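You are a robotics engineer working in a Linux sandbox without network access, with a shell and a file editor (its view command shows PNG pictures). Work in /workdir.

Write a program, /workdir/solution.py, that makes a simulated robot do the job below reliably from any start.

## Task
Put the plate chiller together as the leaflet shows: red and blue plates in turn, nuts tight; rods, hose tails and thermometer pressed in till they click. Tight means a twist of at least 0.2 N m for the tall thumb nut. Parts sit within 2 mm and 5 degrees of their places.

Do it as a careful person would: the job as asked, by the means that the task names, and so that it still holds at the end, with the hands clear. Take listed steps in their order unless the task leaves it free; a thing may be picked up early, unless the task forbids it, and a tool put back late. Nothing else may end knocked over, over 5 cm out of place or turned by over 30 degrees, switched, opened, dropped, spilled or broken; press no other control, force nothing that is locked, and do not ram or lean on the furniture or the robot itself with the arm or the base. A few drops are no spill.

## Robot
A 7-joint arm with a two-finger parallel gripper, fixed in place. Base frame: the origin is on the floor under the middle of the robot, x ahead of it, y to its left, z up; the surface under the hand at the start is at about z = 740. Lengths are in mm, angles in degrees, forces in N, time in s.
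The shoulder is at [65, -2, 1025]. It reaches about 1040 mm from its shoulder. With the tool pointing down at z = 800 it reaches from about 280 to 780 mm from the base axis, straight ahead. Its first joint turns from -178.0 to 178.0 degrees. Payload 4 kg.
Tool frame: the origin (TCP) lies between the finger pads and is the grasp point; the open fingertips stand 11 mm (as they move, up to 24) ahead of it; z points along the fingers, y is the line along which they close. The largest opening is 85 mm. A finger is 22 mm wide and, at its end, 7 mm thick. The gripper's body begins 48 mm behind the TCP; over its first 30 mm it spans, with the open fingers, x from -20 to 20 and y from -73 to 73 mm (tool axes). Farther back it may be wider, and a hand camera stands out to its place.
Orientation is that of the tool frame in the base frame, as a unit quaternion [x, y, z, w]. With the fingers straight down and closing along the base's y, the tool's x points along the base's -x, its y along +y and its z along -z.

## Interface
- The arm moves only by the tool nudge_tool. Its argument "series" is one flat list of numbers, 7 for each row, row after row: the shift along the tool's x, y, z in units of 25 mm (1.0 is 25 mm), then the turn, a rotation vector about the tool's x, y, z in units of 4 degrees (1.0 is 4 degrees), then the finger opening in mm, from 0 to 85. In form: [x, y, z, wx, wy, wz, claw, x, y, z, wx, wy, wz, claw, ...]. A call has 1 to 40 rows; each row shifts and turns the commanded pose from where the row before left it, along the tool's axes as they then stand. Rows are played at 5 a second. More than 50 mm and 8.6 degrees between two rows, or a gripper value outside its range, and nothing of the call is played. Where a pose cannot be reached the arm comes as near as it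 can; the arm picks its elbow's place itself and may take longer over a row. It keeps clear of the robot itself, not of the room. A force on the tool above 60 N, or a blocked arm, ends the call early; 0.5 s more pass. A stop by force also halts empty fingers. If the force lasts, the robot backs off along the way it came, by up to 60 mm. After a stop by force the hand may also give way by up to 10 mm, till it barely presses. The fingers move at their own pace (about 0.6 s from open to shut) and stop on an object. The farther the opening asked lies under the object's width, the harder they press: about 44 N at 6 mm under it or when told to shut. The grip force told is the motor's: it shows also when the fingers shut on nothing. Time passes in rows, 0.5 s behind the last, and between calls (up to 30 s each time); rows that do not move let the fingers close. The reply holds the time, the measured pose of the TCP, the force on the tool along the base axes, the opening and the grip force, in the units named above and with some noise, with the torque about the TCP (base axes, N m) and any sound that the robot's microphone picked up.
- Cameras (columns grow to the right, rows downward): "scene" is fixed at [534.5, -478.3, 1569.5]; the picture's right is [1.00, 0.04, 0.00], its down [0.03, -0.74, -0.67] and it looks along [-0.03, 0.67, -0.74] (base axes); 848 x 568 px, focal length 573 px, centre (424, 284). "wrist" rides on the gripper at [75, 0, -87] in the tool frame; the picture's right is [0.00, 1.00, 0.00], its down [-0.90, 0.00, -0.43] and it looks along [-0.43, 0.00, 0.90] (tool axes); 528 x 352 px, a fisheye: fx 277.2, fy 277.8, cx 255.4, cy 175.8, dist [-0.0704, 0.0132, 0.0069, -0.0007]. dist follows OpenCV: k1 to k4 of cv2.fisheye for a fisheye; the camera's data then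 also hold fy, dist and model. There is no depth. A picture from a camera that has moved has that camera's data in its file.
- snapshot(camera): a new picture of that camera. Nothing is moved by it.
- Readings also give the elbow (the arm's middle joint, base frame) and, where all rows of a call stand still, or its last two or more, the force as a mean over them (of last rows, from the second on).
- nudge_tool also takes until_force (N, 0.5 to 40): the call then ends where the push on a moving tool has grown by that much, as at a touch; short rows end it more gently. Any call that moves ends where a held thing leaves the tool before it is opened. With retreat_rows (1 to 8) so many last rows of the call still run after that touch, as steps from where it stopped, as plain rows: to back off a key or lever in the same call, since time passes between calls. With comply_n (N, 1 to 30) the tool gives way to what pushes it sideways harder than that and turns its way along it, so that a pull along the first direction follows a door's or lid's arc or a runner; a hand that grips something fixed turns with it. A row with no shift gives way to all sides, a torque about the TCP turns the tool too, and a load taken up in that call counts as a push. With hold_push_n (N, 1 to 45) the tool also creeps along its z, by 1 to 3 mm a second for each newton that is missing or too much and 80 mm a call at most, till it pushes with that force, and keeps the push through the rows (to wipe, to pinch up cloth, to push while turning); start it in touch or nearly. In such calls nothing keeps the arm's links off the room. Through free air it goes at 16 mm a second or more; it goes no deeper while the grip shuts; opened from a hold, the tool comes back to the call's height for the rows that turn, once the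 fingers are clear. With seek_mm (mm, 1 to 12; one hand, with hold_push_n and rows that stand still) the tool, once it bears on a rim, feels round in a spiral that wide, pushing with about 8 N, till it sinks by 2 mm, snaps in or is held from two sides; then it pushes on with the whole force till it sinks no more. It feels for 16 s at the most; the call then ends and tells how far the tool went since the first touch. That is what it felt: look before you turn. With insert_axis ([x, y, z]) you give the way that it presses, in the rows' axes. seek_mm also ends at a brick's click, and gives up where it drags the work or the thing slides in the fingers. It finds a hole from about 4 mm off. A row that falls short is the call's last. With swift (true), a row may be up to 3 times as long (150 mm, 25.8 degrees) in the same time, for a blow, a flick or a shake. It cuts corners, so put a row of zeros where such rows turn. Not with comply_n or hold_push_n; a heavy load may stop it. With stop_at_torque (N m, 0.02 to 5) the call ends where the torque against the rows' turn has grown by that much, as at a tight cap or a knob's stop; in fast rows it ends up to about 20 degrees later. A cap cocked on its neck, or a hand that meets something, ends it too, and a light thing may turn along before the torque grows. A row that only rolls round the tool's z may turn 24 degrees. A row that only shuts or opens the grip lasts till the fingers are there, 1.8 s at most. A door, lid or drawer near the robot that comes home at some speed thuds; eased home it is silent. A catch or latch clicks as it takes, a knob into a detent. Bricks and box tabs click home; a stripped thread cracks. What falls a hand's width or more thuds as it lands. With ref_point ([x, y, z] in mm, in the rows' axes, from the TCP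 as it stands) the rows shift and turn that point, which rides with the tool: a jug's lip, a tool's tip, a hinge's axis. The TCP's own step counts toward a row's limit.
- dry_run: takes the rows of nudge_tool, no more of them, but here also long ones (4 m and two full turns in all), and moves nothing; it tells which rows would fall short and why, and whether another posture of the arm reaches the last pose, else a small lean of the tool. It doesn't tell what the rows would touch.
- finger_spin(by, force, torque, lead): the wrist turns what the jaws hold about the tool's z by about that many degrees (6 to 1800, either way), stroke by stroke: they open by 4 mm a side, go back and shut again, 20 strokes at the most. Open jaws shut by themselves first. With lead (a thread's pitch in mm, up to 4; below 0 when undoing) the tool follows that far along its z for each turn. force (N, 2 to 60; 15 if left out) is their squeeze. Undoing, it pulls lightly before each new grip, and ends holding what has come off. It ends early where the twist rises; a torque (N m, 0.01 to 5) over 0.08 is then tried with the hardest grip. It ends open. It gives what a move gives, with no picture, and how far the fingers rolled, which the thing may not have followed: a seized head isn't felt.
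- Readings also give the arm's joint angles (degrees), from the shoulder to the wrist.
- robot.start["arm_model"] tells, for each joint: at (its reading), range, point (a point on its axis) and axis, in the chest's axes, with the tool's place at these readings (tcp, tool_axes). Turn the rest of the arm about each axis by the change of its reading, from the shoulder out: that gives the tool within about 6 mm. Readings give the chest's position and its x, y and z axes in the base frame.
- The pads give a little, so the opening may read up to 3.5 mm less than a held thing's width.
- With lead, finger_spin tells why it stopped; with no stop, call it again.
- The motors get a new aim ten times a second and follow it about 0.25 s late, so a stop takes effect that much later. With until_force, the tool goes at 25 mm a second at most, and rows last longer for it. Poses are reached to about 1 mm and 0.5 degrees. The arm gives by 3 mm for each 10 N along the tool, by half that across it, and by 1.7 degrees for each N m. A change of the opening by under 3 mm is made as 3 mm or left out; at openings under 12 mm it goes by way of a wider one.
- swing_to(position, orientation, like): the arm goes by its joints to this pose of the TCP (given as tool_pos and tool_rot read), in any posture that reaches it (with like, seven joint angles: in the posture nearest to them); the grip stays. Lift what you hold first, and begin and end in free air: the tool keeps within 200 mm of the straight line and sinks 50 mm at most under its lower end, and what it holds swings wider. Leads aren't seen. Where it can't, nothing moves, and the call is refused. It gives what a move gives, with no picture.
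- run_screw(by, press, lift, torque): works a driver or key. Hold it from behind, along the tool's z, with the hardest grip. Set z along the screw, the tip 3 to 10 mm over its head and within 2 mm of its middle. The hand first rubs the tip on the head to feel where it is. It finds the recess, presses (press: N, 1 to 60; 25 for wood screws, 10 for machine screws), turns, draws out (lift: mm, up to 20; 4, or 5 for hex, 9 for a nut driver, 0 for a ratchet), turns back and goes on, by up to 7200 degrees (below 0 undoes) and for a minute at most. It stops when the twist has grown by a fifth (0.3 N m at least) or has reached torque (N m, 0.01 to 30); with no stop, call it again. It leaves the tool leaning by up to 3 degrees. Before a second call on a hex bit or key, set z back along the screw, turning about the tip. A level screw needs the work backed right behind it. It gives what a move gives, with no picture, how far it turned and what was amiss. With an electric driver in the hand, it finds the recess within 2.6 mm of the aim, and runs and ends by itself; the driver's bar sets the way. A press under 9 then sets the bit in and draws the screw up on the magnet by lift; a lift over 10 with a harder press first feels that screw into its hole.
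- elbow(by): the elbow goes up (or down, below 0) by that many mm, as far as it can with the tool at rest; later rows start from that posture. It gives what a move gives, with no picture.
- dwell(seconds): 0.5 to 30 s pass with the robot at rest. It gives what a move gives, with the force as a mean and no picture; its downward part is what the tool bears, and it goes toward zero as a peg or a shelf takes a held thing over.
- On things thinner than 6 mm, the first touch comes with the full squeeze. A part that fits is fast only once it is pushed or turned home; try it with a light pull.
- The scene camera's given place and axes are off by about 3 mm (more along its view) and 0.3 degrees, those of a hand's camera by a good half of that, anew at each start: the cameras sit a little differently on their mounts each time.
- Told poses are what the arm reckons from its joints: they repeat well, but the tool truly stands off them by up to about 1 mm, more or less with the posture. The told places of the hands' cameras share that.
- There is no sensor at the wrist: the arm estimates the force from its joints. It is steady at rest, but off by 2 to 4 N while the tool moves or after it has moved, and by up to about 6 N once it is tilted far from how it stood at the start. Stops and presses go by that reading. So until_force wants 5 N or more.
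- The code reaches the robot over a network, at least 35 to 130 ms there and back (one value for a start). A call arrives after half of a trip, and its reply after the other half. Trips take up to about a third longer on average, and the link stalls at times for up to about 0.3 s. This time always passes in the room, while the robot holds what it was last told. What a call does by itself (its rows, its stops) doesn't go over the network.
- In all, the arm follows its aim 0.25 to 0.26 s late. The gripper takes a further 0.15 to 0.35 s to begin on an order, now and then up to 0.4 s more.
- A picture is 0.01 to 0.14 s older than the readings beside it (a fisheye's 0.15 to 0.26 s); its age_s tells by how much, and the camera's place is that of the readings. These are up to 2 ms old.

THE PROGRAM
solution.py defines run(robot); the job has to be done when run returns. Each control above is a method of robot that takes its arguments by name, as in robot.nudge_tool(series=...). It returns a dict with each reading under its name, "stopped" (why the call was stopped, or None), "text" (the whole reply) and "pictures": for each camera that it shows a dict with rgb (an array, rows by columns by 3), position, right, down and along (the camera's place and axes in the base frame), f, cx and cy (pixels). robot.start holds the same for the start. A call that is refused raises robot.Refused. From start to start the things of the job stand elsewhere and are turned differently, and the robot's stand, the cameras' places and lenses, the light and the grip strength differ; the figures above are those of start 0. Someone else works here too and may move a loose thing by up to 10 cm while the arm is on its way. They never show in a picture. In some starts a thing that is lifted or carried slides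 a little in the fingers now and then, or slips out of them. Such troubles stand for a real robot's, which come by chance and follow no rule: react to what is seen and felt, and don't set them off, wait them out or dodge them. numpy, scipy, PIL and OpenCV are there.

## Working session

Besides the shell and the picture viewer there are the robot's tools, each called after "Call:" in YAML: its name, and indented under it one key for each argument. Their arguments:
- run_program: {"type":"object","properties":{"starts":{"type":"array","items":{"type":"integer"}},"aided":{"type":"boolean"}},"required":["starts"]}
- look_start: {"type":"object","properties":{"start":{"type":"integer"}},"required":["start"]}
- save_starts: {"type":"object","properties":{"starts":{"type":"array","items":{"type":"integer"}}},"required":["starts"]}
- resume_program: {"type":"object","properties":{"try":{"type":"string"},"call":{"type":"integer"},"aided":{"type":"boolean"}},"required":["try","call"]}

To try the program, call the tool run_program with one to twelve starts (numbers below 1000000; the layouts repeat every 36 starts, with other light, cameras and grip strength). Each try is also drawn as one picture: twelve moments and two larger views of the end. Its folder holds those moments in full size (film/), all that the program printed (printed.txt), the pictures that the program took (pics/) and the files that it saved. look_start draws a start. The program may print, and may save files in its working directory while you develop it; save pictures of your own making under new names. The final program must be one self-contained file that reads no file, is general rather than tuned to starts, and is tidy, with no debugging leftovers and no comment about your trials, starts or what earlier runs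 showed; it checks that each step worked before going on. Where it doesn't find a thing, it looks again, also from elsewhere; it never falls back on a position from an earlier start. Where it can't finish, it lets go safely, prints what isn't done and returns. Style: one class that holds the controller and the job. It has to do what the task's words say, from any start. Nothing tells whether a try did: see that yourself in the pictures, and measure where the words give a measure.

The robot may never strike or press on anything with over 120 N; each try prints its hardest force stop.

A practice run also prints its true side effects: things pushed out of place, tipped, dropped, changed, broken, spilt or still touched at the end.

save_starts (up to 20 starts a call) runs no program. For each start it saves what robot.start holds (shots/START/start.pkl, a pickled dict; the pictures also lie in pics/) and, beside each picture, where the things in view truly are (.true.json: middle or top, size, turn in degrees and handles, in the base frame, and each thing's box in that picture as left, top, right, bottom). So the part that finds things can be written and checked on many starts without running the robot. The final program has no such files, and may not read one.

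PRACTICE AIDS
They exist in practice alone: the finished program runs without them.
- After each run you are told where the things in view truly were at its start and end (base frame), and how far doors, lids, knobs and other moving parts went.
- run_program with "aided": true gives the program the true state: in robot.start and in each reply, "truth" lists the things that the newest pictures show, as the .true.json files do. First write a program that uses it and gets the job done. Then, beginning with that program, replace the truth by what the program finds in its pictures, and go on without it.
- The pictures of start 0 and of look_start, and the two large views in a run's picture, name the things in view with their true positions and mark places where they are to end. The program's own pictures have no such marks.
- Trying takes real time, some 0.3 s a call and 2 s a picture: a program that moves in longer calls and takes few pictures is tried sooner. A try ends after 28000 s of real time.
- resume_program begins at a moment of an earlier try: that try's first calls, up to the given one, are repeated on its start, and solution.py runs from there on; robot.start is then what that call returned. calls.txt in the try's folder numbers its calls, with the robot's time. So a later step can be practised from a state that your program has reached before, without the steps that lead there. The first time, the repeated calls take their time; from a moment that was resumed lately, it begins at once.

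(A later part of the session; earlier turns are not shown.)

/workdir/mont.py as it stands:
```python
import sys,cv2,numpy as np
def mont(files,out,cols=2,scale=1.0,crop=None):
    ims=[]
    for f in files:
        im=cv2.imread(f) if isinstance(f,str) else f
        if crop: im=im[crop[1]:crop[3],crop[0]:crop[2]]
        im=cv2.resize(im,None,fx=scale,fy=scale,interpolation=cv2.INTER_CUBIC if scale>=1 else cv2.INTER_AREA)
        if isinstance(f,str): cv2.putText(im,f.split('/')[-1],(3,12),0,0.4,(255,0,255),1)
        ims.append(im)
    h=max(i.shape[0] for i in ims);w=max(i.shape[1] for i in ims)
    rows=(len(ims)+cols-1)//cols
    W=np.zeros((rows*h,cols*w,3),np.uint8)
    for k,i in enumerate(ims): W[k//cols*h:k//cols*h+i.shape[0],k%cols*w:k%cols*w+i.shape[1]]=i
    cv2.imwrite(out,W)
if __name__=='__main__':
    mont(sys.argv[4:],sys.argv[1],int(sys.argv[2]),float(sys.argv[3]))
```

Call:
run_program:
  starts: [1,2,4,5,6,7,8,9,10,11]

```text
start 1: the program ran to its end; ended at 658 s after 287 calls; force stops 0; side effects: none; picture: runs/021_start1/film.png
truly, at the start (base frame, mm): chiller base middle [403.0, 389.0, 782.0], turned -45.0 degrees; red gasket plate middle [104.0, 547.0, 756.0], turned -46.0 degrees; red gasket plate middle [166.0, 607.0, 756.0], turned -46.0 degrees; red gasket plate middle [227.0, 667.0, 756.0], turned -46.0 degrees; red gasket plate middle [289.0, 727.0, 756.0], turned -46.0 degrees; blue gasket plate middle [533.0, 44.0, 756.0], turned -64.0 degrees; blue gasket plate middle [610.0, 82.0, 756.0], turned -64.0 degrees; blue gasket plate middle [688.0, 119.0, 756.0], turned -64.0 degrees; blue gasket plate middle [765.0, 156.0, 756.0], turned -64.0 degrees; black pressure plate middle [228.0, 375.0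, 754.0], turned -43.0 degrees; brass guide rod middle [342.0, 235.0, 791.0], turned -45.0 degrees; brass guide rod middle [436.0, 142.0, 791.0], turned -45.0 degrees; tall thumb nut middle [431.0, 526.0, 753.0], turned -163.0 degrees; tall thumb nut middle [599.0, 390.0, 753.0], turned -119.0 degrees; tall thumb nut middle [473.0, 189.0, 753.0], turned 60.0 degrees; tall thumb nut middle [515.0, 401.0, 753.0], turned 131.0 degrees
truly, at the end (base frame, mm): chiller base middle [403.0, 389.0, 782.0], turned -45.0 degrees; red gasket plate middle [104.0, 547.0, 756.0], turned -46.0 degrees; red gasket plate middle [166.0, 607.0, 756.0], turned -46.0 degrees; red gasket plate middle [403.0, 389.0, 757.0], turned -45.0 degrees; red gasket plate middle [289.0, 727.0, 756.0], turned -46.0 degrees; blue gasket plate middle [533.0, 44.0, 756.0], turned -64.0 degrees; blue gasket plate middle [610.0, 82.0, 756.0], turned -64.0 degrees; blue gasket plate middle [688.0, 119.0, 756.0], turned -64.0 degrees; blue gasket plate middle [418.0, 382.0, 779.0], turned 152.0 degrees; black pressure plate middle [228.0, 375.0, 754.0], turned -43.0 degrees; brass guide rod middle [462.0, 330.0, 782.0], turned -55.0 degrees; brass guide rod middle [344.0, 448.0, 782.0], turned -5.0 degrees; tall thumb nut middle [431.0, 526.0, 753.0], turned -163.0 degrees; tall thumb nut middle [599.0, 390.0, 753.0], turned -119.0 degrees; tall thumb nut middle [473.0, 189.0, 753.0], turned 60.0 degrees; tall thumb nut middle [515.0, 401.0, 753.0], turned 131.0 degrees
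Trying again: the blue gasket plate slipped out of the fingers.
Trying again: the blue gasket plate was let fall.
Trying again: there is no way to grip the blue gasket plate.
Trying again: there is no way to grip the blue gasket plate.
Trying again: there is no way to grip the blue gasket plate.
Trying again: there is no way to grip the blue gasket plate.
GIVEN UP plate there is no way to grip the blue gasket plate
Stopped: there is no way to grip the blue gasket plate. Not done: gasket plates, pressure plate, thumb nuts, hose tails, thermometer

start 2: the program ran to its end; ended at 874 s after 413 calls; force stops 0; side effects: none; picture: runs/021_start2/film.png
truly, at the start (base frame, mm): chiller base middle [610.0, 90.0, 782.0], turned -90.0 degrees; red gasket plate middle [477.0, 443.0, 756.0], turned -95.0 degrees; red gasket plate middle [562.0, 436.0, 756.0], turned -95.0 degrees; red gasket plate middle [648.0, 428.0, 756.0], turned -95.0 degrees; red gasket plate middle [734.0, 421.0, 756.0], turned -95.0 degrees; blue gasket plate middle [500.0, -240.0, 756.0], turned -113.0 degrees; blue gasket plate middle [579.0, -273.0, 756.0], turned -113.0 degrees; blue gasket plate middle [659.0, -307.0, 756.0], turned -113.0 degrees; blue gasket plate middle [738.0, -340.0, 756.0], turned -113.0 degrees; black pressure plate middle [440.0, 185.0, 754.0], turned -90.0 degrees; brass guide rod middle [500.0, 28.0, 791.0], turned -92.0 degrees; brass guide rod middle [496.0, -104.0, 791.0], turned -92.0 degrees; tall thumb nut middle [386.0, 366.0, 753.0], turned 84.0 degrees; tall thumb nut middle [571.0, 224.0, 753.0], turned 124.0 degrees; tall thumb nut middle [374.0, 31.0, 753.0], turned 66.0 degrees; tall thumb nut middle [739.0, -49.0,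 753.0], turned -54.0 degrees
truly, at the end (base frame, mm): chiller base middle [610.0, 90.0, 782.0], turned -90.0 degrees; red gasket plate middle [470.0, 444.0, 756.0], turned -95.0 degrees; red gasket plate middle [611.0, 90.0, 774.0], turned -90.0 degrees; red gasket plate middle [611.0, 90.0, 757.0], turned 90.0 degrees; red gasket plate middle [610.0, 89.0, 765.0], turned -90.0 degrees; blue gasket plate middle [499.0, -240.0, 756.0], turned -113.0 degrees; blue gasket plate middle [579.0, -273.0, 756.0], turned -113.0 degrees; blue gasket plate middle [610.0, 90.0, 761.0], turned 90.0 degrees; blue gasket plate middle [609.0, 91.0, 770.0], turned 90.0 degrees; black pressure plate middle [440.0, 185.0, 754.0], turned -90.0 degrees; brass guide rod middle [610.0, 6.0, 782.0], turned -75.0 degrees; brass guide rod middle [610.0, 174.0, 782.0], turned -60.0 degrees; tall thumb nut middle [386.0, 366.0, 753.0], turned 84.0 degrees; tall thumb nut middle [571.0, 224.0, 753.0], turned 124.0 degrees; tall thumb nut middle [374.0, 31.0, 753.0], turned 66.0 degrees; tall thumb nut middle [739.0, -49.0, 753.0], turned -54.0 degrees
Trying again: the blue gasket plate was let fall.
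Trying again: the red gasket plate was let fall.
Trying again: the red gasket plate was let fall.
Stopped: enough. Not done: gasket plates, pressure plate, thumb nuts, hose tails, thermometer

start 4: the program ran to its end; ended at 761 s after 352 calls; force stops 0; side effects: none; picture: runs/021_start4/film.png
truly, at the start (base frame, mm): chiller base middle [515.0, -36.0, 782.0], turned -89.0 degrees; red gasket plate middle [323.0, 308.0, 756.0], turned -103.0 degrees; red gasket plate middle [406.0, 289.0, 756.0], turned -103.0 degrees; red gasket plate middle [490.0, 270.0, 756.0], turned -103.0 degrees; red gasket plate middle [574.0, 251.0, 756.0], turned -103.0 degrees; blue gasket plate middle [323.0, -405.0, 756.0], turned -90.0 degrees; blue gasket plate middle [409.0, -405.0, 756.0], turned -90.0 degrees; blue gasket plate middle [495.0, -406.0, 756.0], turned -90.0 degrees; blue gasket plate middle [581.0, -406.0, 756.0], turned -90.0 degrees; black pressure plate middle [337.0, 93.0, 754.0], turned -5.0 degrees; brass guide rod middle [391.0, -113.0, 791.0], turned -92.0 degrees; brass guide rod middle [386.0, -245.0, 791.0], turned -92.0 degrees; tall thumb nut middle [604.0, 60.0, 753.0], turned 13.0 degrees; tall thumb nut middle [515.0, 103.0, 753.0], turned 4.0 degrees; tall thumb nut middle [774.0, -352.0, 753.0], turned 46.0 degrees; tall thumb nut middle [315.0, -21.0, 753.0], turned -17.0 degrees
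truly, at the end (base frame, mm): chiller base middle [515.0, -36.0, 782.0], turned -89.0 degrees; red gasket plate middle [323.0, 308.0, 756.0], turned -103.0 degrees; red gasket plate middle [407.0, 289.0, 756.0], turned -103.0 degrees; red gasket plate middle [490.0, 270.0, 756.0], turned -103.0 degrees; red gasket plate middle [515.0, -37.0, 757.0], turned 91.0 degrees; blue gasket plate middle [338.0, -406.0, 756.0], turned -91.0 degrees; blue gasket plate middle [424.0, -408.0, 756.0], turned -91.0 degrees; blue gasket plate middle [510.0, -409.0, 756.0], turned -91.0 degrees; blue gasket plate middle [600.0, -369.0, 756.0], turned -90.0 degrees; black pressure plate middle [337.0, 93.0, 754.0], turned -5.0 degrees; brass guide rod middle [516.0, -120.0, 782.0], turned -89.0 degrees; brass guide rod middle [514.0, 48.0, 782.0], turned -49.0 degrees; tall thumb nut middle [604.0, 60.0, 753.0], turned 13.0 degrees; tall thumb nut middle [515.0, 103.0, 753.0], turned 4.0 degrees; tall thumb nut middle [774.0, -352.0, 753.0], turned 46.0 degrees; tall thumb nut middle [315.0, -21.0, 753.0], turned -17.0 degrees
Trying again: the blue gasket plate slipped out of the fingers.
Trying again: the fingers met something beside the blue gasket plate.
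Trying again: the fingers met something beside the blue gasket plate.
Trying again: the fingers met something beside the blue gasket plate.
Trying again: the fingers met something beside the blue gasket plate.
Trying again: the fingers met something beside the blue gasket plate.
GIVEN UP plate the fingers met something beside the blue gasket plate
Stopped: the fingers met something beside the blue gasket plate. Not done: gasket plates, pressure plate, thumb nuts, hose tails, thermometer

start 5: the program ran to its end; ended at 697 s after 340 calls; force stops 0; side effects: none; picture: runs/021_start5/film.png
truly, at the start (base frame, mm): chiller base middle [599.0, 146.0, 782.0], turned 89.0 degrees; red gasket plate middle [425.0, 410.0, 756.0], turned -83.0 degrees; red gasket plate middle [511.0, 421.0, 756.0], turned -83.0 degrees; red gasket plate middle [596.0, 431.0, 756.0], turned -83.0 degrees; red gasket plate middle [681.0, 442.0, 756.0], turned -83.0 degrees; blue gasket plate middle [469.0, -241.0, 756.0], turned -106.0 degrees; blue gasket plate middle [552.0, -265.0, 756.0], turned -106.0 degrees; blue gasket plate middle [634.0, -289.0, 756.0], turned -106.0 degrees; blue gasket plate middle [717.0, -314.0, 756.0], turned -106.0 degrees; black pressure plate middle [466.0, 195.0, 754.0], turned -93.0 degrees; brass guide rod middle [470.0, 54.0, 791.0], turned -88.0 degrees; brass guide rod middle [474.0, -78.0, 791.0], turned -88.0 degrees; tall thumb nut middle [358.0, 242.0, 753.0], turned 9.0 degrees; tall thumb nut middle [591.0, 306.0, 753.0], turned 172.0 degrees; tall thumb nut middle [617.0, -20.0, 753.0], turned 117.0 degrees; tall thumb nut middle [718.0, 174.0, 753.0], turned 128.0 degrees
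truly, at the end (base frame, mm): chiller base middle [600.0, 146.0, 782.0], turned 89.0 degrees; red gasket plate middle [424.0, 410.0, 756.0], turned -83.0 degrees; red gasket plate middle [600.0, 147.0, 774.0], turned 89.0 degrees; red gasket plate middle [600.0, 147.0, 757.0], turned 89.0 degrees; red gasket plate middle [600.0, 147.0, 765.0], turned 89.0 degrees; blue gasket plate middle [467.0, -240.0, 756.0], turned -106.0 degrees; blue gasket plate middle [549.0, -264.0, 756.0], turned -106.0 degrees; blue gasket plate middle [600.0, 146.0, 770.0], turned 89.0 degrees; blue gasket plate middle [600.0, 146.0, 761.0], turned 89.0 degrees; black pressure plate middle [466.0, 195.0, 754.0], turned -93.0 degrees; brass guide rod middle [598.0, 62.0, 782.0], turned -81.0 degrees; brass guide rod middle [601.0, 230.0, 782.0], turned -62.0 degrees; tall thumb nut middle [358.0, 242.0, 753.0], turned 9.0 degrees; tall thumb nut middle [589.0, 305.0, 753.0], turned 170.0 degrees; tall thumb nut middle [617.0, -20.0, 753.0], turned 117.0 degrees; tall thumb nut middle [718.0, 174.0, 753.0], turned 128.0 degrees
Trying again: the blue gasket plate was let fall.
Trying again: the red gasket plate was let fall.
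Trying again: the red gasket plate was let fall.
Stopped: enough. Not done: gasket plates, pressure plate, thumb nuts, hose tails, thermometer

start 6: the program ran to its end; ended at 656 s after 289 calls; force stops 0; side effects: none; picture: runs/021_start6/film.png
truly, at the start (base frame, mm): chiller base middle [485.0, 397.0, 782.0], turned -48.0 degrees; red gasket plate middle [155.0, 609.0, 756.0], turned -55.0 degrees; red gasket plate middle [225.0, 658.0, 756.0], turned -55.0 degrees; red gasket plate middle [296.0, 707.0, 756.0], turned -55.0 degrees; red gasket plate middle [366.0, 756.0, 756.0], turned -55.0 degrees; blue gasket plate middle [652.0, -36.0, 756.0], turned -22.0 degrees; blue gasket plate middle [684.0, 44.0, 756.0], turned -22.0 degrees; blue gasket plate middle [717.0, 123.0, 756.0], turned -22.0 degrees; blue gasket plate middle [750.0, 203.0, 756.0], turned -22.0 degrees; black pressure plate middle [286.0, 336.0, 754.0], turned -45.0 degrees; brass guide rod middle [403.0, 211.0, 791.0], turned -39.0 degrees; brass guide rod middle [506.0, 128.0, 791.0], turned -39.0 degrees; tall thumb nut middle [419.0, 534.0, 753.0], turned -173.0 degrees; tall thumb nut middle [620.0, 319.0, 753.0], turned -171.0 degrees; tall thumb nut middle [482.0, 248.0, 753.0], turned 38.0 degrees; tall thumb nut middle [616.0, 411.0, 753.0], turned 164.0 degrees
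truly, at the end (base frame, mm): 
Trying again: there is no way to grip the red gasket plate.
Trying again: there is no way to grip the red gasket plate.
Trying again: there is no way to grip the red gasket plate.
Trying again: there is no way to grip the red gasket plate.
Trying again: there is no way to grip the red gasket plate.
Trying again: there is no way to grip the red gasket plate.
GIVEN UP plate there is no way to grip the red gasket plate
Stopped: there is no way to grip the red gasket plate. Not done: gasket plates, pressure plate, thumb nuts, hose tails, thermometer

start 7: the program ran to its end; ended at 1030 s after 475 calls; force stops 0; side effects: none; picture: runs/021_start7/film.png
truly, at the start (base frame, mm): chiller base middle [509.0, 354.0, 782.0], turned -45.0 degrees; red gasket plate middle [128.0, 467.0, 756.0], turned -53.0 degrees; red gasket plate middle [196.0, 519.0, 756.0], turned -53.0 degrees; red gasket plate middle [265.0, 571.0, 756.0], turned -53.0 degrees; red gasket plate middle [333.0, 623.0, 756.0], turned -53.0 degrees; blue gasket plate middle [637.0, 26.0, 756.0], turned -44.0 degrees; blue gasket plate middle [697.0, 88.0, 756.0], turned -44.0 degrees; blue gasket plate middle [757.0, 149.0, 756.0], turned -44.0 degrees; blue gasket plate middle [817.0, 211.0, 756.0], turned -44.0 degrees; black pressure plate middle [327.0, 310.0, 754.0], turned -41.0 degrees; brass guide rod middle [450.0, 210.0, 791.0], turned -47.0 degrees; brass guide rod middle [541.0, 114.0, 791.0], turned -47.0 degrees; tall thumb nut middle [401.0, 509.0, 753.0], turned 61.0 degrees; tall thumb nut middle [507.0, 482.0, 753.0], turned -159.0 degrees; tall thumb nut middle [371.0, 127.0, 753.0], turned -27.0 degrees; tall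 thumb nut middle [610.0, 415.0, 753.0], turned 58.0 degrees
truly, at the end (base frame, mm): chiller base middle [509.0, 354.0, 782.0], turned -45.0 degrees; red gasket plate middle [126.0, 467.0, 756.0], turned -53.0 degrees; red gasket plate middle [508.0, 354.0, 774.0], turned 135.0 degrees; red gasket plate middle [509.0, 354.0, 765.0], turned 135.0 degrees; red gasket plate middle [509.0, 353.0, 757.0], turned -45.0 degrees; blue gasket plate middle [633.0, 22.0, 756.0], turned -44.0 degrees; blue gasket plate middle [694.0, 84.0, 756.0], turned -44.0 degrees; blue gasket plate middle [509.0, 354.0, 761.0], turned -45.0 degrees; blue gasket plate middle [510.0, 354.0, 770.0], turned -45.0 degrees; black pressure plate middle [327.0, 310.0, 754.0], turned -41.0 degrees; brass guide rod middle [569.0, 294.0, 782.0], turned -45.0 degrees; brass guide rod middle [450.0, 413.0, 782.0], turned -15.0 degrees; tall thumb nut middle [401.0, 509.0, 753.0], turned 61.0 degrees; tall thumb nut middle [507.0, 482.0, 753.0], turned -159.0 degrees; tall thumb nut middle [371.0, 127.0, 753.0], turned -27.0 degrees; tall thumb nut middle [620.0, 427.0, 751.0], turned 86.0 degrees
Trying again: the red gasket plate is not where it was.
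Trying again: the blue gasket plate was let fall.
Trying again: the fingers missed the blue gasket plate.
Trying again: the fingers missed the blue gasket plate.
Trying again: the fingers missed the blue gasket plate.
Trying again: the blue gasket plate slipped out of the fingers.
Trying again: the red gasket plate was let fall.
Trying again: the blue gasket plate was let fall.
Trying again: the blue gasket plate slipped out of the fingers.
Stopped: enough. Not done: gasket plates, pressure plate, thumb nuts, hose tails, thermometer

start 8: the program ran to its end; ended at 638 s after 331 calls; force stops 0; side effects: none; picture: runs/021_start8/film.png
truly, at the start (base frame, mm): chiller base middle [571.0, 0.0, 782.0], turned -91.0 degrees; red gasket plate middle [404.0, 330.0, 756.0], turned -90.0 degrees; red gasket plate middle [490.0, 329.0, 756.0], turned -90.0 degrees; red gasket plate middle [576.0, 329.0, 756.0], turned -90.0 degrees; red gasket plate middle [662.0, 328.0, 756.0], turned -90.0 degrees; blue gasket plate middle [469.0, -347.0, 756.0], turned -91.0 degrees; blue gasket plate middle [555.0, -348.0, 756.0], turned -91.0 degrees; blue gasket plate middle [641.0, -350.0, 756.0], turned -91.0 degrees; blue gasket plate middle [727.0, -352.0, 756.0], turned -91.0 degrees; black pressure plate middle [441.0, 103.0, 754.0], turned -91.0 degrees; brass guide rod middle [468.0, -62.0, 791.0], turned -90.0 degrees; brass guide rod middle [468.0, -194.0, 791.0], turned -90.0 degrees; tall thumb nut middle [729.0, 280.0, 753.0], turned -82.0 degrees; tall thumb nut middle [710.0, -22.0, 753.0], turned 39.0 degrees; tall thumb nut middle [618.0, -222.0, 753.0], turned -146.0 degrees; tall thumb nut middle [589.0, -156.0, 753.0], turned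 -11.0 degrees
truly, at the end (base frame, mm): chiller base middle [571.0, 0.0, 782.0], turned -91.0 degrees; red gasket plate middle [406.0, 330.0, 756.0], turned -90.0 degrees; red gasket plate middle [570.0, -1.0, 774.0], turned -91.0 degrees; red gasket plate middle [571.0, -1.0, 765.0], turned -91.0 degrees; red gasket plate middle [571.0, 0.0, 757.0], turned -91.0 degrees; blue gasket plate middle [468.0, -347.0, 756.0], turned -91.0 degrees; blue gasket plate middle [554.0, -348.0, 756.0], turned -91.0 degrees; blue gasket plate middle [571.0, 0.0, 761.0], turned 89.0 degrees; blue gasket plate middle [571.0, 0.0, 770.0], turned 89.0 degrees; black pressure plate middle [441.0, 103.0, 754.0], turned -91.0 degrees; brass guide rod middle [569.0, -84.0, 782.0], turned -81.0 degrees; brass guide rod middle [572.0, 84.0, 782.0], turned -51.0 degrees; tall thumb nut middle [729.0, 280.0, 753.0], turned -82.0 degrees; tall thumb nut middle [710.0, -22.0, 753.0], turned 39.0 degrees; tall thumb nut middle [618.0, -222.0, 753.0], turned -146.0 degrees; tall thumb nut middle [589.0, -156.0, 753.0], turned -11.0 degrees
Trying again: the blue gasket plate was let fall.
Trying again: the red gasket plate was let fall.
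Trying again: the blue gasket plate was let fall.
Stopped: enough. Not done: gasket plates, pressure plate, thumb nuts, hose tails, thermometer

start 9: the program ran to its end; ended at 710 s after 358 calls; force stops 0; side effects: none; picture: runs/021_start9/film.png
truly, at the start (base frame, mm): chiller base middle [564.0, 256.0, 782.0], turned 49.0 degrees; red gasket plate middle [197.0, 331.0, 756.0], turned -41.0 degrees; red gasket plate middle [254.0, 395.0, 756.0], turned -41.0 degrees; red gasket plate middle [311.0, 460.0, 756.0], turned -41.0 degrees; red gasket plate middle [368.0, 525.0, 756.0], turned -41.0 degrees; blue gasket plate middle [669.0, -161.0, 756.0], turned -29.0 degrees; blue gasket plate middle [711.0, -86.0, 756.0], turned -29.0 degrees; blue gasket plate middle [753.0, -10.0, 756.0], turned -29.0 degrees; blue gasket plate middle [794.0, 65.0, 756.0], turned -29.0 degrees; black pressure plate middle [370.0, 195.0, 754.0], turned -45.0 degrees; brass guide rod middle [481.0, 111.0, 791.0], turned -45.0 degrees; brass guide rod middle [574.0, 17.0, 791.0], turned -45.0 degrees; tall thumb nut middle [246.0, 195.0, 753.0], turned -104.0 degrees; tall thumb nut middle [419.0, 334.0, 753.0], turned 126.0 degrees; tall thumb nut middle [878.0, 181.0, 753.0], turned 26.0 degrees; tall thumb nut middle [676.0, 167.0, 753.0], turned 75.0 degrees
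truly, at the end (base frame, mm): chiller base middle [564.0, 255.0, 782.0], turned 49.0 degrees; red gasket plate middle [197.0, 331.0, 756.0], turned -41.0 degrees; red gasket plate middle [564.0, 256.0, 774.0], turned -131.0 degrees; red gasket plate middle [565.0, 256.0, 765.0], turned -131.0 degrees; red gasket plate middle [565.0, 256.0, 757.0], turned -131.0 degrees; blue gasket plate middle [669.0, -162.0, 756.0], turned -29.0 degrees; blue gasket plate middle [710.0, -87.0, 756.0], turned -29.0 degrees; blue gasket plate middle [564.0, 256.0, 770.0], turned 49.0 degrees; blue gasket plate middle [564.0, 255.0, 761.0], turned 49.0 degrees; black pressure plate middle [370.0, 195.0, 754.0], turned -45.0 degrees; brass guide rod middle [509.0, 192.0, 782.0], turned -12.0 degrees; brass guide rod middle [619.0, 319.0, 782.0], turned -11.0 degrees; tall thumb nut middle [246.0, 195.0, 753.0], turned -104.0 degrees; tall thumb nut middle [419.0, 334.0, 753.0], turned 126.0 degrees; tall thumb nut middle [878.0, 181.0, 753.0], turned 26.0 degrees; tall thumb nut middle [676.0, 167.0, 753.0], turned 75.0 degrees
Trying again: the blue gasket plate was let fall.
Trying again: the blue gasket plate was let fall.
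Stopped: enough. Not done: gasket plates, pressure plate, thumb nuts, hose tails, thermometer

start 10: the program ran to its end; ended at 1002 s after 495 calls; force stops 0; side effects: none; picture: runs/021_start10/film.png
truly, at the start (base frame, mm): chiller base middle [393.0, 526.0, 782.0], turned 154.0 degrees; red gasket plate middle [82.0, 568.0, 756.0], turned -51.0 degrees; red gasket plate middle [149.0, 623.0, 756.0], turned -51.0 degrees; red gasket plate middle [216.0, 677.0, 756.0], turned -51.0 degrees; red gasket plate middle [282.0, 731.0, 756.0], turned -51.0 degrees; blue gasket plate middle [580.0, 82.0, 756.0], turned -49.0 degrees; blue gasket plate middle [644.0, 139.0, 756.0], turned -49.0 degrees; blue gasket plate middle [709.0, 195.0, 756.0], turned -49.0 degrees; blue gasket plate middle [773.0, 252.0, 756.0], turned -49.0 degrees; black pressure plate middle [286.0, 407.0, 754.0], turned -45.0 degrees; brass guide rod middle [449.0, 337.0, 791.0], turned -40.0 degrees; brass guide rod middle [549.0, 252.0, 791.0], turned -40.0 degrees; tall thumb nut middle [519.0, 430.0, 753.0], turned 130.0 degrees; tall thumb nut middle [479.0, 780.0, 753.0], turned -122.0 degrees; tall thumb nut middle [669.0, 332.0, 753.0], turned 127.0 degrees; tall thumb nut middle [596.0, 431.0, 753.0], turned -46.0 degrees
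truly, at the end (base frame, mm): chiller base middle [393.0, 526.0, 782.0], turned 154.0 degrees; red gasket plate middle [73.0, 565.0, 756.0], turned -51.0 degrees; red gasket plate middle [189.0, 620.0, 756.0], turned -71.0 degrees; red gasket plate middle [394.0, 526.0, 757.0], turned 154.0 degrees; red gasket plate middle [394.0, 525.0, 765.0], turned 154.0 degrees; blue gasket plate middle [579.0, 81.0, 756.0], turned -49.0 degrees; blue gasket plate middle [643.0, 138.0, 756.0], turned -49.0 degrees; blue gasket plate middle [393.0, 526.0, 761.0], turned -26.0 degrees; blue gasket plate middle [394.0, 525.0, 770.0], turned -26.0 degrees; black pressure plate middle [286.0, 407.0, 754.0], turned -45.0 degrees; brass guide rod middle [469.0, 489.0, 782.0], turned -26.0 degrees; brass guide rod middle [318.0, 563.0, 782.0], turned -6.0 degrees; tall thumb nut middle [519.0, 432.0, 753.0], turned 117.0 degrees; tall thumb nut middle [479.0, 780.0, 753.0], turned -122.0 degrees; tall thumb nut middle [669.0, 332.0, 753.0], turned 127.0 degrees; tall thumb nut middle [597.0, 432.0, 753.0], turned -49.0 degrees
Trying again: the blue gasket plate slipped out of the fingers.
Trying again: the blue gasket plate was let fall.
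Trying again: the blue gasket plate was let fall.
Trying again: the red gasket plate was let fall.
Trying again: the fingers met something beside the red gasket plate.
Trying again: the fingers met something beside the red gasket plate.
Trying again: the fingers met something beside the red gasket plate.
Trying again: the fingers met something beside the red gasket plate.
Trying again: the fingers met something beside the red gasket plate.
GIVEN UP plate the fingers met something beside the red gasket plate
Stopped: the fingers met something beside the red gasket plate. Not done: gasket plates, pressure plate, thumb nuts, hose tails, thermometer

start 11: the program ran to its end; ended at 476 s after 262 calls; force stops 0; side effects: none; picture: runs/021_start11/film.png
truly, at the start (base frame, mm): chiller base middle [550.0, -81.0, 782.0], turned -93.0 degrees; red gasket plate middle [408.0, 233.0, 756.0], turned -92.0 degrees; red gasket plate middle [494.0, 230.0, 756.0], turned -92.0 degrees; red gasket plate middle [580.0, 226.0, 756.0], turned -92.0 degrees; red gasket plate middle [666.0, 223.0, 756.0], turned -92.0 degrees; blue gasket plate middle [379.0, -442.0, 756.0], turned -90.0 degrees; blue gasket plate middle [465.0, -442.0, 756.0], turned -90.0 degrees; blue gasket plate middle [551.0, -441.0, 756.0], turned -90.0 degrees; blue gasket plate middle [637.0, -441.0, 756.0], turned -90.0 degrees; black pressure plate middle [393.0, -6.0, 754.0], turned -91.0 degrees; brass guide rod middle [418.0, -162.0, 791.0], turned -90.0 degrees; brass guide rod middle [418.0, -294.0, 791.0], turned -90.0 degrees; tall thumb nut middle [300.0, -62.0, 753.0], turned 57.0 degrees; tall thumb nut middle [673.0, 67.0, 753.0], turned -97.0 degrees; tall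 thumb nut middle [616.0, -269.0, 753.0], turned 113.0 degrees; tall thumb nut middle [664.0, -78.0, 753.0], turned -45.0 degrees
truly, at the end (base frame, mm): chiller base middle [550.0, -81.0, 782.0], turned -93.0 degrees; red gasket plate middle [408.0, 233.0, 756.0], turned -92.0 degrees; red gasket plate middle [550.0, -81.0, 774.0], turned 88.0 degrees; red gasket plate middle [550.0, -81.0, 765.0], turned 87.0 degrees; red gasket plate middle [551.0, -82.0, 757.0], turned -93.0 degrees; blue gasket plate middle [379.0, -442.0, 756.0], turned -90.0 degrees; blue gasket plate middle [465.0, -442.0, 756.0], turned -90.0 degrees; blue gasket plate middle [550.0, -82.0, 770.0], turned -93.0 degrees; blue gasket plate middle [551.0, -82.0, 761.0], turned -93.0 degrees; black pressure plate middle [393.0, -6.0, 754.0], turned -91.0 degrees; brass guide rod middle [546.0, -165.0, 782.0], turned -72.0 degrees; brass guide rod middle [555.0, 3.0, 782.0], turned -42.0 degrees; tall thumb nut middle [300.0, -62.0, 753.0], turned 57.0 degrees; tall thumb nut middle [673.0, 67.0, 753.0], turned -97.0 degrees; tall thumb nut middle [616.0, -269.0, 753.0], turned 113.0 degrees; tall thumb nut middle [664.0, -78.0, 753.0], turned -45.0 degrees
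Trying again: the blue gasket plate was let fall.
Trying again: the blue gasket plate slipped out of the fingers.
Trying again: the blue gasket plate was let fall.
Stopped: enough. Not done: gasket plates, pressure plate, thumb nuts, hose tails, thermometer
```

```bash
cd /workdir; for s in 1 4 6; do echo == $s; grep -v "travel:\|swing:\|twist" runs/021_start$s/log.txt | awk '$1+0>=150 && $1 ~ /^[0-9]/' | grep "take\|!!\|DROP\|search:\|put_aside\|plan_turn\|turn_over\|FLIP\|check_seat" | cut -c1-150 | head -42; done
```

```text
== 1
 151.3   take red gasket plate [227.  666.8 754. ] y134.2 t0.0 m0.75 lean 0 open 60 cost 7.4
 166.3   take: open 55.6 F46 at [-0.5  0.   7.3]
 166.3   plan_turn: to [310.3 550.3 761. ] lean 0 width 56 cpu 32
 176.6  put_aside: [310.7 552.  800.7]
 180.2  FLIP
 180.2  take red gasket plate [311.1 552.2 740. ] y43.9 t0.0 m0.77 lean 0 open 72 cost 11.8
 191.7  take: open 56.0 F46 at [-1.9 -0.  19.8]
 191.7   plan_turn: to [ 33.8 476.3 761. ] lean 0 width 56 cpu 33
 193.3      !! send the red gasket plate slipped out of the fingers [280.9 551.3 800.3] [ 65.1  52.4  -6.   71.2   5.9  56.7 -19.3]
 193.3  !! PREP the red gasket plate slipped out of the fingers
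 210.0   search: #18 red gasket plate [310.5 551.5 740. ] y44.0 t0.0 m0.93
 210.0    take red gasket plate [310.5 551.5 740. ] y44.0 t0.0 m0.93 lean 0 open 72 cost 14.4
 233.3    take: open 56.0 F45 at [-0.5  0.  19.9]
 249.3   check_seat: None d[-0.1 -0.  -1.2] red gasket plate [402.8 388.6 753.8] y135.2 t0.4 m0.79
 249.3    take blue gasket plate [765.2 156.1 754. ] y115.8 t0.0 m0.77 lean 0 open 60 cost 7.8
 267.3    take: open 52.7 F3 at [ 1.4  0.  10.5]
 267.9       !! send the blue gasket plate slipped out of the fingers [765.5 158.2 789.7] [ 17.6  77.5  38.9  17.8 -37.7  88.5 -70.5]
 285.7   search: #24 blue gasket plate [766.2 156.4 754. ] y116.2 t0.0 m0.93
 285.7    take blue gasket plate [766.2 156.4 754. ] y116.2 t0.0 m0.93 lean 0 open 60 cost 7.8
 308.7    take: open 55.6 F45 at [-0.4  0.   8.3]
 308.7      DROP blue gasket plate [764.6 156.8 773.8] y115.9 t0.2 m0.72 row 34 of 36
 318.8      !! travel the blue gasket plate was let fall [402.7 389.1 852. ] [ 25.2  46.7 -41.4  86.6  33.9  59.6  60. ]
 347.4   search: #27 blue gasket plate [416.9 379.9 778.3] y-27.4 t42.9 m0.76
 347.4    !! fetch there is no way to grip the blue gasket plate [407.2 384.9 948.3] [ 23.9  39.6 -43.7  79.   27.7  71.8  69.2]
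 423.4   search: #32 blue gasket plate [417.2 379.7 778.3] y-27.4 t42.9 m0.79
 423.4    !! fetch there is no way to grip the blue gasket plate [428.7 371.4 933.5] [ 37.   35.2 -13.8  79.7   8.6  66.1  85. ]
 491.5   search: #37 blue gasket plate [417.1 379.8 778.3] y-27.4 t42.9 m0.78
 491.5    !! fetch there is no way to grip the blue gasket plate [428.6 370.2 934.1] [ 21.   41.4 -44.3  79.3  29.3  70.8  69.3]
 564.5   search: #42 blue gasket plate [417.1 379.8 778.2] y-27.4 t42.8 m0.80
 564.5    !! fetch there is no way to grip the blue gasket plate [428.8 370.4 933.8] [ 21.   41.5 -44.2  79.2  29.2  70.9  69.4]
 640.4   search: #47 blue gasket plate [416.9 379.7 778.3] y152.6 t42.8 m0.79
 640.4    !! fetch there is no way to grip the blue gasket plate [428.9 370.4 934.1] [ 37.2  35.1 -13.4  79.7   8.6  66.2  84.9]
 640.4  !! GIVEN UP plate there is no way to grip the blue gasket plate
== 4
 152.0   take: open 55.6 F42 at [-0.2 -0.   7.6]
 152.0   plan_turn: to [634.9 350.  761. ] lean 0 width 56 cpu 22
 161.5  put_aside: [636.8 349.1 799.8]
 168.3  FLIP
 168.3  take red gasket plate [638.5 347.2 740. ] y136.5 t0.0 m0.76 lean 0 open 72 cost 13.4
 182.1  take: open 56.1 F43 at [-1.9  0.  19.8]
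 182.1   plan_turn: to [611.9 399.4 761. ] lean 0 width 56 cpu 23
 189.8  put_aside: [615.5 397.8 798.8]
 189.8    take red gasket plate [613.2 399.2 740. ] y166.1 t0.0 m0.52 lean 45 open 72 cost 32.5
 206.8    take: open 56.1 F42 at [-34.4  -0.   64.6]
 229.2    turn_over: [614.9 344.1 792. ]
 255.8    search: #19 red gasket plate [585.9 451.4 740. ] y104.7 t0.0 m0.77
 255.8    take red gasket plate [585.9 451.4 740. ] y104.7 t0.0 m0.77 lean 45 open 72 cost 32.2
 276.9    take: open 56.1 F42 at [-35.8  -0.   66.9]
 301.3    turn_over: [613.3 342.9 791.6]
 328.0    search: #22 red gasket plate [584.6 453.3 740. ] y104.5 t0.0 m0.90
 328.0    take red gasket plate [584.6 453.3 740. ] y104.5 t0.0 m0.90 lean 0 open 72 cost 16.3
 350.5    take: open 56.1 F43 at [ 0.3 -0.  19.8]
 365.5   check_seat: None d[ 0.  -0.2 -1.4] red gasket plate [515.6 -35.6 753.6] y90.8 t0.9 m0.77
 365.5    take blue gasket plate [ 582.2 -405.3  754. ] y90.0 t0.0 m0.76 lean 0 open 60 cost 7.3
 379.4    take: open 55.6 F43 at [-0.5 -0.   7.8]
 381.2       !! send the blue gasket plate slipped out of the fingers [ 592.8 -308.9  857.7] [-24.9  51.   11.7  62.4  -9.8  67.5 -53.5]
 396.6   search: #28 blue gasket plate [ 592.2 -364.5  754. ] y90.4 t0.0 m0.89
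 396.6    take blue gasket plate [ 592.2 -364.5  754. ] y90.4 t0.0 m0.89 lean 0 open 60 cost 7.4
 416.4     !! take the fingers met something beside the blue gasket plate [ 592.3 -364.3  772.4] [-29.4  61.2  12.7  57.1 -12.5  63.1 -48.3]
 458.8   search: #34 blue gasket plate [ 593.7 -364.7  754. ] y90.5 t0.0 m0.91
 458.8    take blue gasket plate [ 593.7 -364.7  754. ] y90.5 t0.0 m0.91 lean 0 open 60 cost 8.7
 474.4     !! take the fingers met something beside the blue gasket plate [ 593.4 -366.6  772.8] [-42.7  63.2 -20.9  55.7  20.8  64.4 114. ]
 531.5   search: #40 blue gasket plate [ 594.1 -365.8  754. ] y90.9 t0.0 m0.91
 531.5    take blue gasket plate [ 594.1 -365.8  754. ] y90.9 t0.0 m0.91 lean 0 open 60 cost 15.3
 555.0     !! take the fingers met something beside the blue gasket plate [ 594.6 -366.5  772.6] [-23.9  62.9  27.   56.5 -26.4  66.  -40.9]
 599.2   search: #46 blue gasket plate [ 596.1 -366.6  754. ] y90.6 t0.0 m0.93
 599.2    take blue gasket plate [ 596.1 -366.6  754. ] y90.6 t0.0 m0.93 lean 0 open 60 cost 16.7
 617.5     !! take the fingers met something beside the blue gasket plate [ 596.  -367.4  772.7] [-37.6  62.3  -8.1  54.6   8.   63.9 120.9]
 672.5   search: #52 blue gasket plate [ 597.1 -367.1  754. ] y90.4 t0.0 m0.93
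 672.5    take blue gasket plate [ 597.1 -367.1  754. ] y90.4 t0.0 m0.93 lean 0 open 60 cost 23.4
 693.3     !! take the fingers met something beside the blue gasket plate [ 597.5 -367.9  772.5] [-27.   62.5  19.   55.1 -18.5  65.2 -45.7]
 740.3   search: #58 blue gasket plate [ 598.9 -367.8  754. ] y90.2 t0.0 m0.94
 740.3    take blue gasket plate [ 598.9 -367.8  754. ] y90.2 t0.0 m0.94 lean 0 open 60 cost 24.7
 755.8     !! take the fingers met something beside the blue gasket plate [ 598.9 -368.1  772.5] [-40.7  63.4 -16.5  53.8  16.5  64.9 116. ]
 755.8  !! GIVEN UP plate the fingers met something beside the blue gasket plate
== 6
 161.5   take: open 55.6 F43 at [-0.7  0.   8.1]
 161.5   plan_turn: to [309.5 549.6 761. ] lean 0 width 56 cpu 31
 173.1  put_aside: [309.1 551.6 800. ]
 185.3  FLIP
 185.3  take red gasket plate [309.6 552.9 740. ] y-145.0 t0.0 m0.76 lean 45 open 66 cost 39.2
 204.2  take: open 55.9 F42 at [-34.6  -0.   65.7]
 228.7  turn_over: [137.2 477.3 791.4]
 284.3   search: #21 red gasket plate [152.7 593.4 754. ] y136.8 t0.0 m0.92
 284.3    !! fetch there is no way to grip the red gasket plate [167.5 591.2 910.4] [ 62.9  51.8 -39.8  61.   31.2  77.   72.8]
 346.2   search: #26 red gasket plate [152.7 593.5 754. ] y136.8 t0.0 m0.94
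 346.2    !! fetch there is no way to grip the red gasket plate [167.8 591.3 911. ] [ 74.   46.5 -12.   62.1   9.1  72.1  85.9]
 403.4   search: #31 red gasket plate [152.8 593.6 754. ] y136.8 t0.0 m0.94
 403.4    !! fetch there is no way to grip the red gasket plate [167.7 591.3 910.7] [ 62.8  51.6 -39.9  61.3  31.3  76.7  72.9]
 464.5   search: #36 red gasket plate [152.8 593.5 754. ] y136.8 t0.0 m0.94
 464.5    !! fetch there is no way to grip the red gasket plate [167.8 591.4 910.7] [ 62.8  51.8 -39.8  61.   31.   76.9  73.2]
 528.1   search: #41 red gasket plate [152.8 593.5 754. ] y136.8 t0.0 m0.93
 528.1    !! fetch there is no way to grip the red gasket plate [167.5 591.1 910.6] [ 74.3  46.6 -11.7  61.9   9.   72.3  86. ]
 586.0   search: #46 red gasket plate [152.9 593.5 754. ] y136.8 t0.0 m0.93
 586.0    !! fetch there is no way to grip the red gasket plate [167.5 591.4 911. ] [ 62.7  51.7 -40.   61.2  31.2  76.7  72.8]
 647.4   search: #51 red gasket plate [152.9 593.4 754. ] y136.8 t0.0 m0.94
 647.4    !! fetch there is no way to grip the red gasket plate [167.7 590.9 910.9] [ 62.6  51.6 -40.   61.4  31.1  76.6  73.1]
 647.4  !! GIVEN UP plate there is no way to grip the red gasket plate
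```

```bash
cd /workdir; cat dev/off.py | head -80
```

```text
"""offline helpers"""
import sys,pickle,time; sys.path.insert(0,'/workdir'); sys.path.insert(0,'/workdir/dev')
from chiller import *
from mont import mont
np.set_printoptions(precision=1,suppress=True,linewidth=200)
RUNS=['012_start0','012_start1','012_start2','012_start5','012_start9','012_start13','012_start15','012_start21','012_start23','012_start29','012_start31']
def job(run):
    V,st=pickle.load(open(f'/workdir/runs/{run}/shots.pkl','rb'))
    j=ChillerAssembly.__new__(ChillerAssembly)
    try: ChillerAssembly.__init__(j,SimpleNamespace(start=st))
    except Exception as e: print('init',e)
    W=[]
    for v in V:
        w=j.develop(v,v['tool_pos'],v['tool_axes'],v['opening']);w.rgb=v['rgb'];w.tag=v.get('tag');w.truth=v.get('truth');w.opening=v['opening'];W.append(w)
    return j,W,st
def overlay(j,view,parts,scale=2,crop=None,mask=False,covering=()):
    im=cv2.resize(view.rgb[...,::-1],None,fx=scale,fy=scale,interpolation=cv2.INTER_CUBIC)
    if mask:
        m=cv2.resize(view.free,None,fx=scale,fy=scale,interpolation=cv2.INTER_NEAREST);c,_=cv2.findContours(m,cv2.RETR_LIST,cv2.CHAIN_APPROX_NONE);cv2.drawContours(im,c,-1,(255,255,0),1)
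    for p in parts:
        if p.kind=='rack': continue
        loc,ac,fo,cl=j.measure_lines(p,view,2,covering);of=fo-(project(view,j.mount,loc@p.axes.T+p.pos)*ac).sum(1)
        for q,o,c in zip((project(view,j.mount,loc@p.axes.T+p.pos)+.5)*scale-.5,of,cl):
            cv2.circle(im,tuple(np.int32(np.round(q*4))),4,(0,255,255) if abs(o)<.9 and c>.5 else (255,0,255),-1,shift=2)
    if crop is not None:
        u=(project(view,j.mount,crop[0][None])[0]+.5)*scale
        im=cv2.getRectSubPix(im,crop[1],(float(u[0]),float(u[1])))
    return im
NAMES={'chiller base':'base','red gasket plate':'plate','blue gasket plate':'plate','black pressure plate':'cover','brass guide rod':'rod','tall thumb nut':'nut'}
def from_truth(t):
    k=NAMES[t['name']];return resting(k,t['centre'],yawed(t['yaw']),t['foot_top_z'][0],t['name'].split()[0] if k=='plate' else None)
def load(run):
    f=open(f'/workdir/runs/{run}/shots.pk','rb');st=pickle.load(f);S=[]
    while 1:
        try: S.append(pickle.load(f))
        except Exception: break
    return st,S
def at(st,S,n):
    """job as it stood when picture n was taken, and the view"""
    import copy
    j=ChillerAssembly(SimpleNamespace(start=st));j.__dict__.update(copy.deepcopy(S[n]['state']));[vars(p).setdefault(k,0) for p in j.parts for k in('misses','screwed','searches','stays')];[vars(p).setdefault('set_downs',[]) for p in j.parts];j.table_axis=None if j.table_outline is None else unit(max(np.diff(cv2.boxPoints(cv2.minAreaRect(np.float32(j.table_outline))),axis=0),key=np.linalg.norm));j.parts+=[thing('foot',p.pos,yawed(heading(p.axes[:,0]))) for p in j.parts[:1] if not any(q.kind=='foot' for q in j.parts)];return j,(view(j,S[n]) if 'rgb' in S[n] else None)
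def view(j,p):
    q=dict(p,rgb=cv2.imdecode(p['rgb'],1));s=p['state'];v=j.develop(q,s['pos'],s['axes'],s['opening']);v.rgb=q['rgb'];v.n=p['n'];return v
def show(run,ns,out='/workdir/v/a.png',cols=3,scale=1,marks=True):
    st,S=load(run);ims=[]
    for n in ns:
        j,v=at(st,S,n);im=overlay(j,v,j.parts if marks else [],scale,covering=[]);cv2.putText(im,'%s #%d %.0f'%(run,n,S[n]['clock']),(3,14),0,.5,(255,0,255),2);ims.append(im)
    if out: mont(ims,out,cols)
    return ims
def plan(j,size=430,window=None,marks=()):
    w=j.table_window() if window is None else window;s=size/max(w[2]-w[0],w[3]-w[1])
    im=np.full((size,size,3),255,np.uint8);P=lambda p:np.int32(np.stack([(p[...,0]-w[0])*s,size-(p[...,1]-w[1])*s],-1))
    cv2.polylines(im,[P(j.table_outline)],True,(0,160,0),1)
    for r in (236,728): cv2.circle(im,tuple(int(v) for v in P(j.shoulder)),int(r*s),(200,200,200),1)
    for p in j.parts:
        c={'red':(0,0,220),'blue':(220,0,0)}.get(p.colour,(60,60,60))
        for q in pieces(p.kind): cv2.polylines(im,[cv2.convexHull(P(q@p.axes.T+p.pos))],True,c,1)
    for m in marks: cv2.circle(im,tuple(int(v) for v in P(m)),int(35*s),(255,0,255),1)
    return im
def layouts():
    for run,(st,parts,outl) in pickle.load(open('/workdir/dev/layouts.pk','rb')).items():
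        j=ChillerAssembly(SimpleNamespace(start=st));j.parts=parts;j.table_outline=outl;[vars(p).setdefault(k,v) for p in parts for k,v in vars(thing('x',0,0)).items()];j.table_axis=unit(max(np.diff(cv2.boxPoints(cv2.minAreaRect(np.float32(outl))),axis=0),key=np.linalg.norm))
        for k in('base','block','cover'): setattr(j,k,next(p for p in parts if p.kind==k))
        yield run,j
import glob,os,copy
def surveys(pattern='01[4-9]_*'):
    return [os.path.basename(os.path.dirname(f)) for f in sorted(glob.glob(f'/workdir/runs/{pattern}/shots.pk'))]
def after_survey(run):
    """job with leaflet, cover and mount as after calibration, and the ten views"""
    st,S=load(run)
    k=next(i for i,s in enumerate(S) if np.any(s['state']['mount']))
    j,_=at(st,S,k);V=[view(j,S[i]) for i in range(k)]
    full=at(st,S,next(i for i,s in enumerate(S) if s['state']['base'] is not None and any(p.kind=='rack' for p in s['state']['parts'])))[0]
    j.parts=[p for p in j.parts if p.kind in('leaflet','cover')];j.base=j.block=None
    return j,V,full
```

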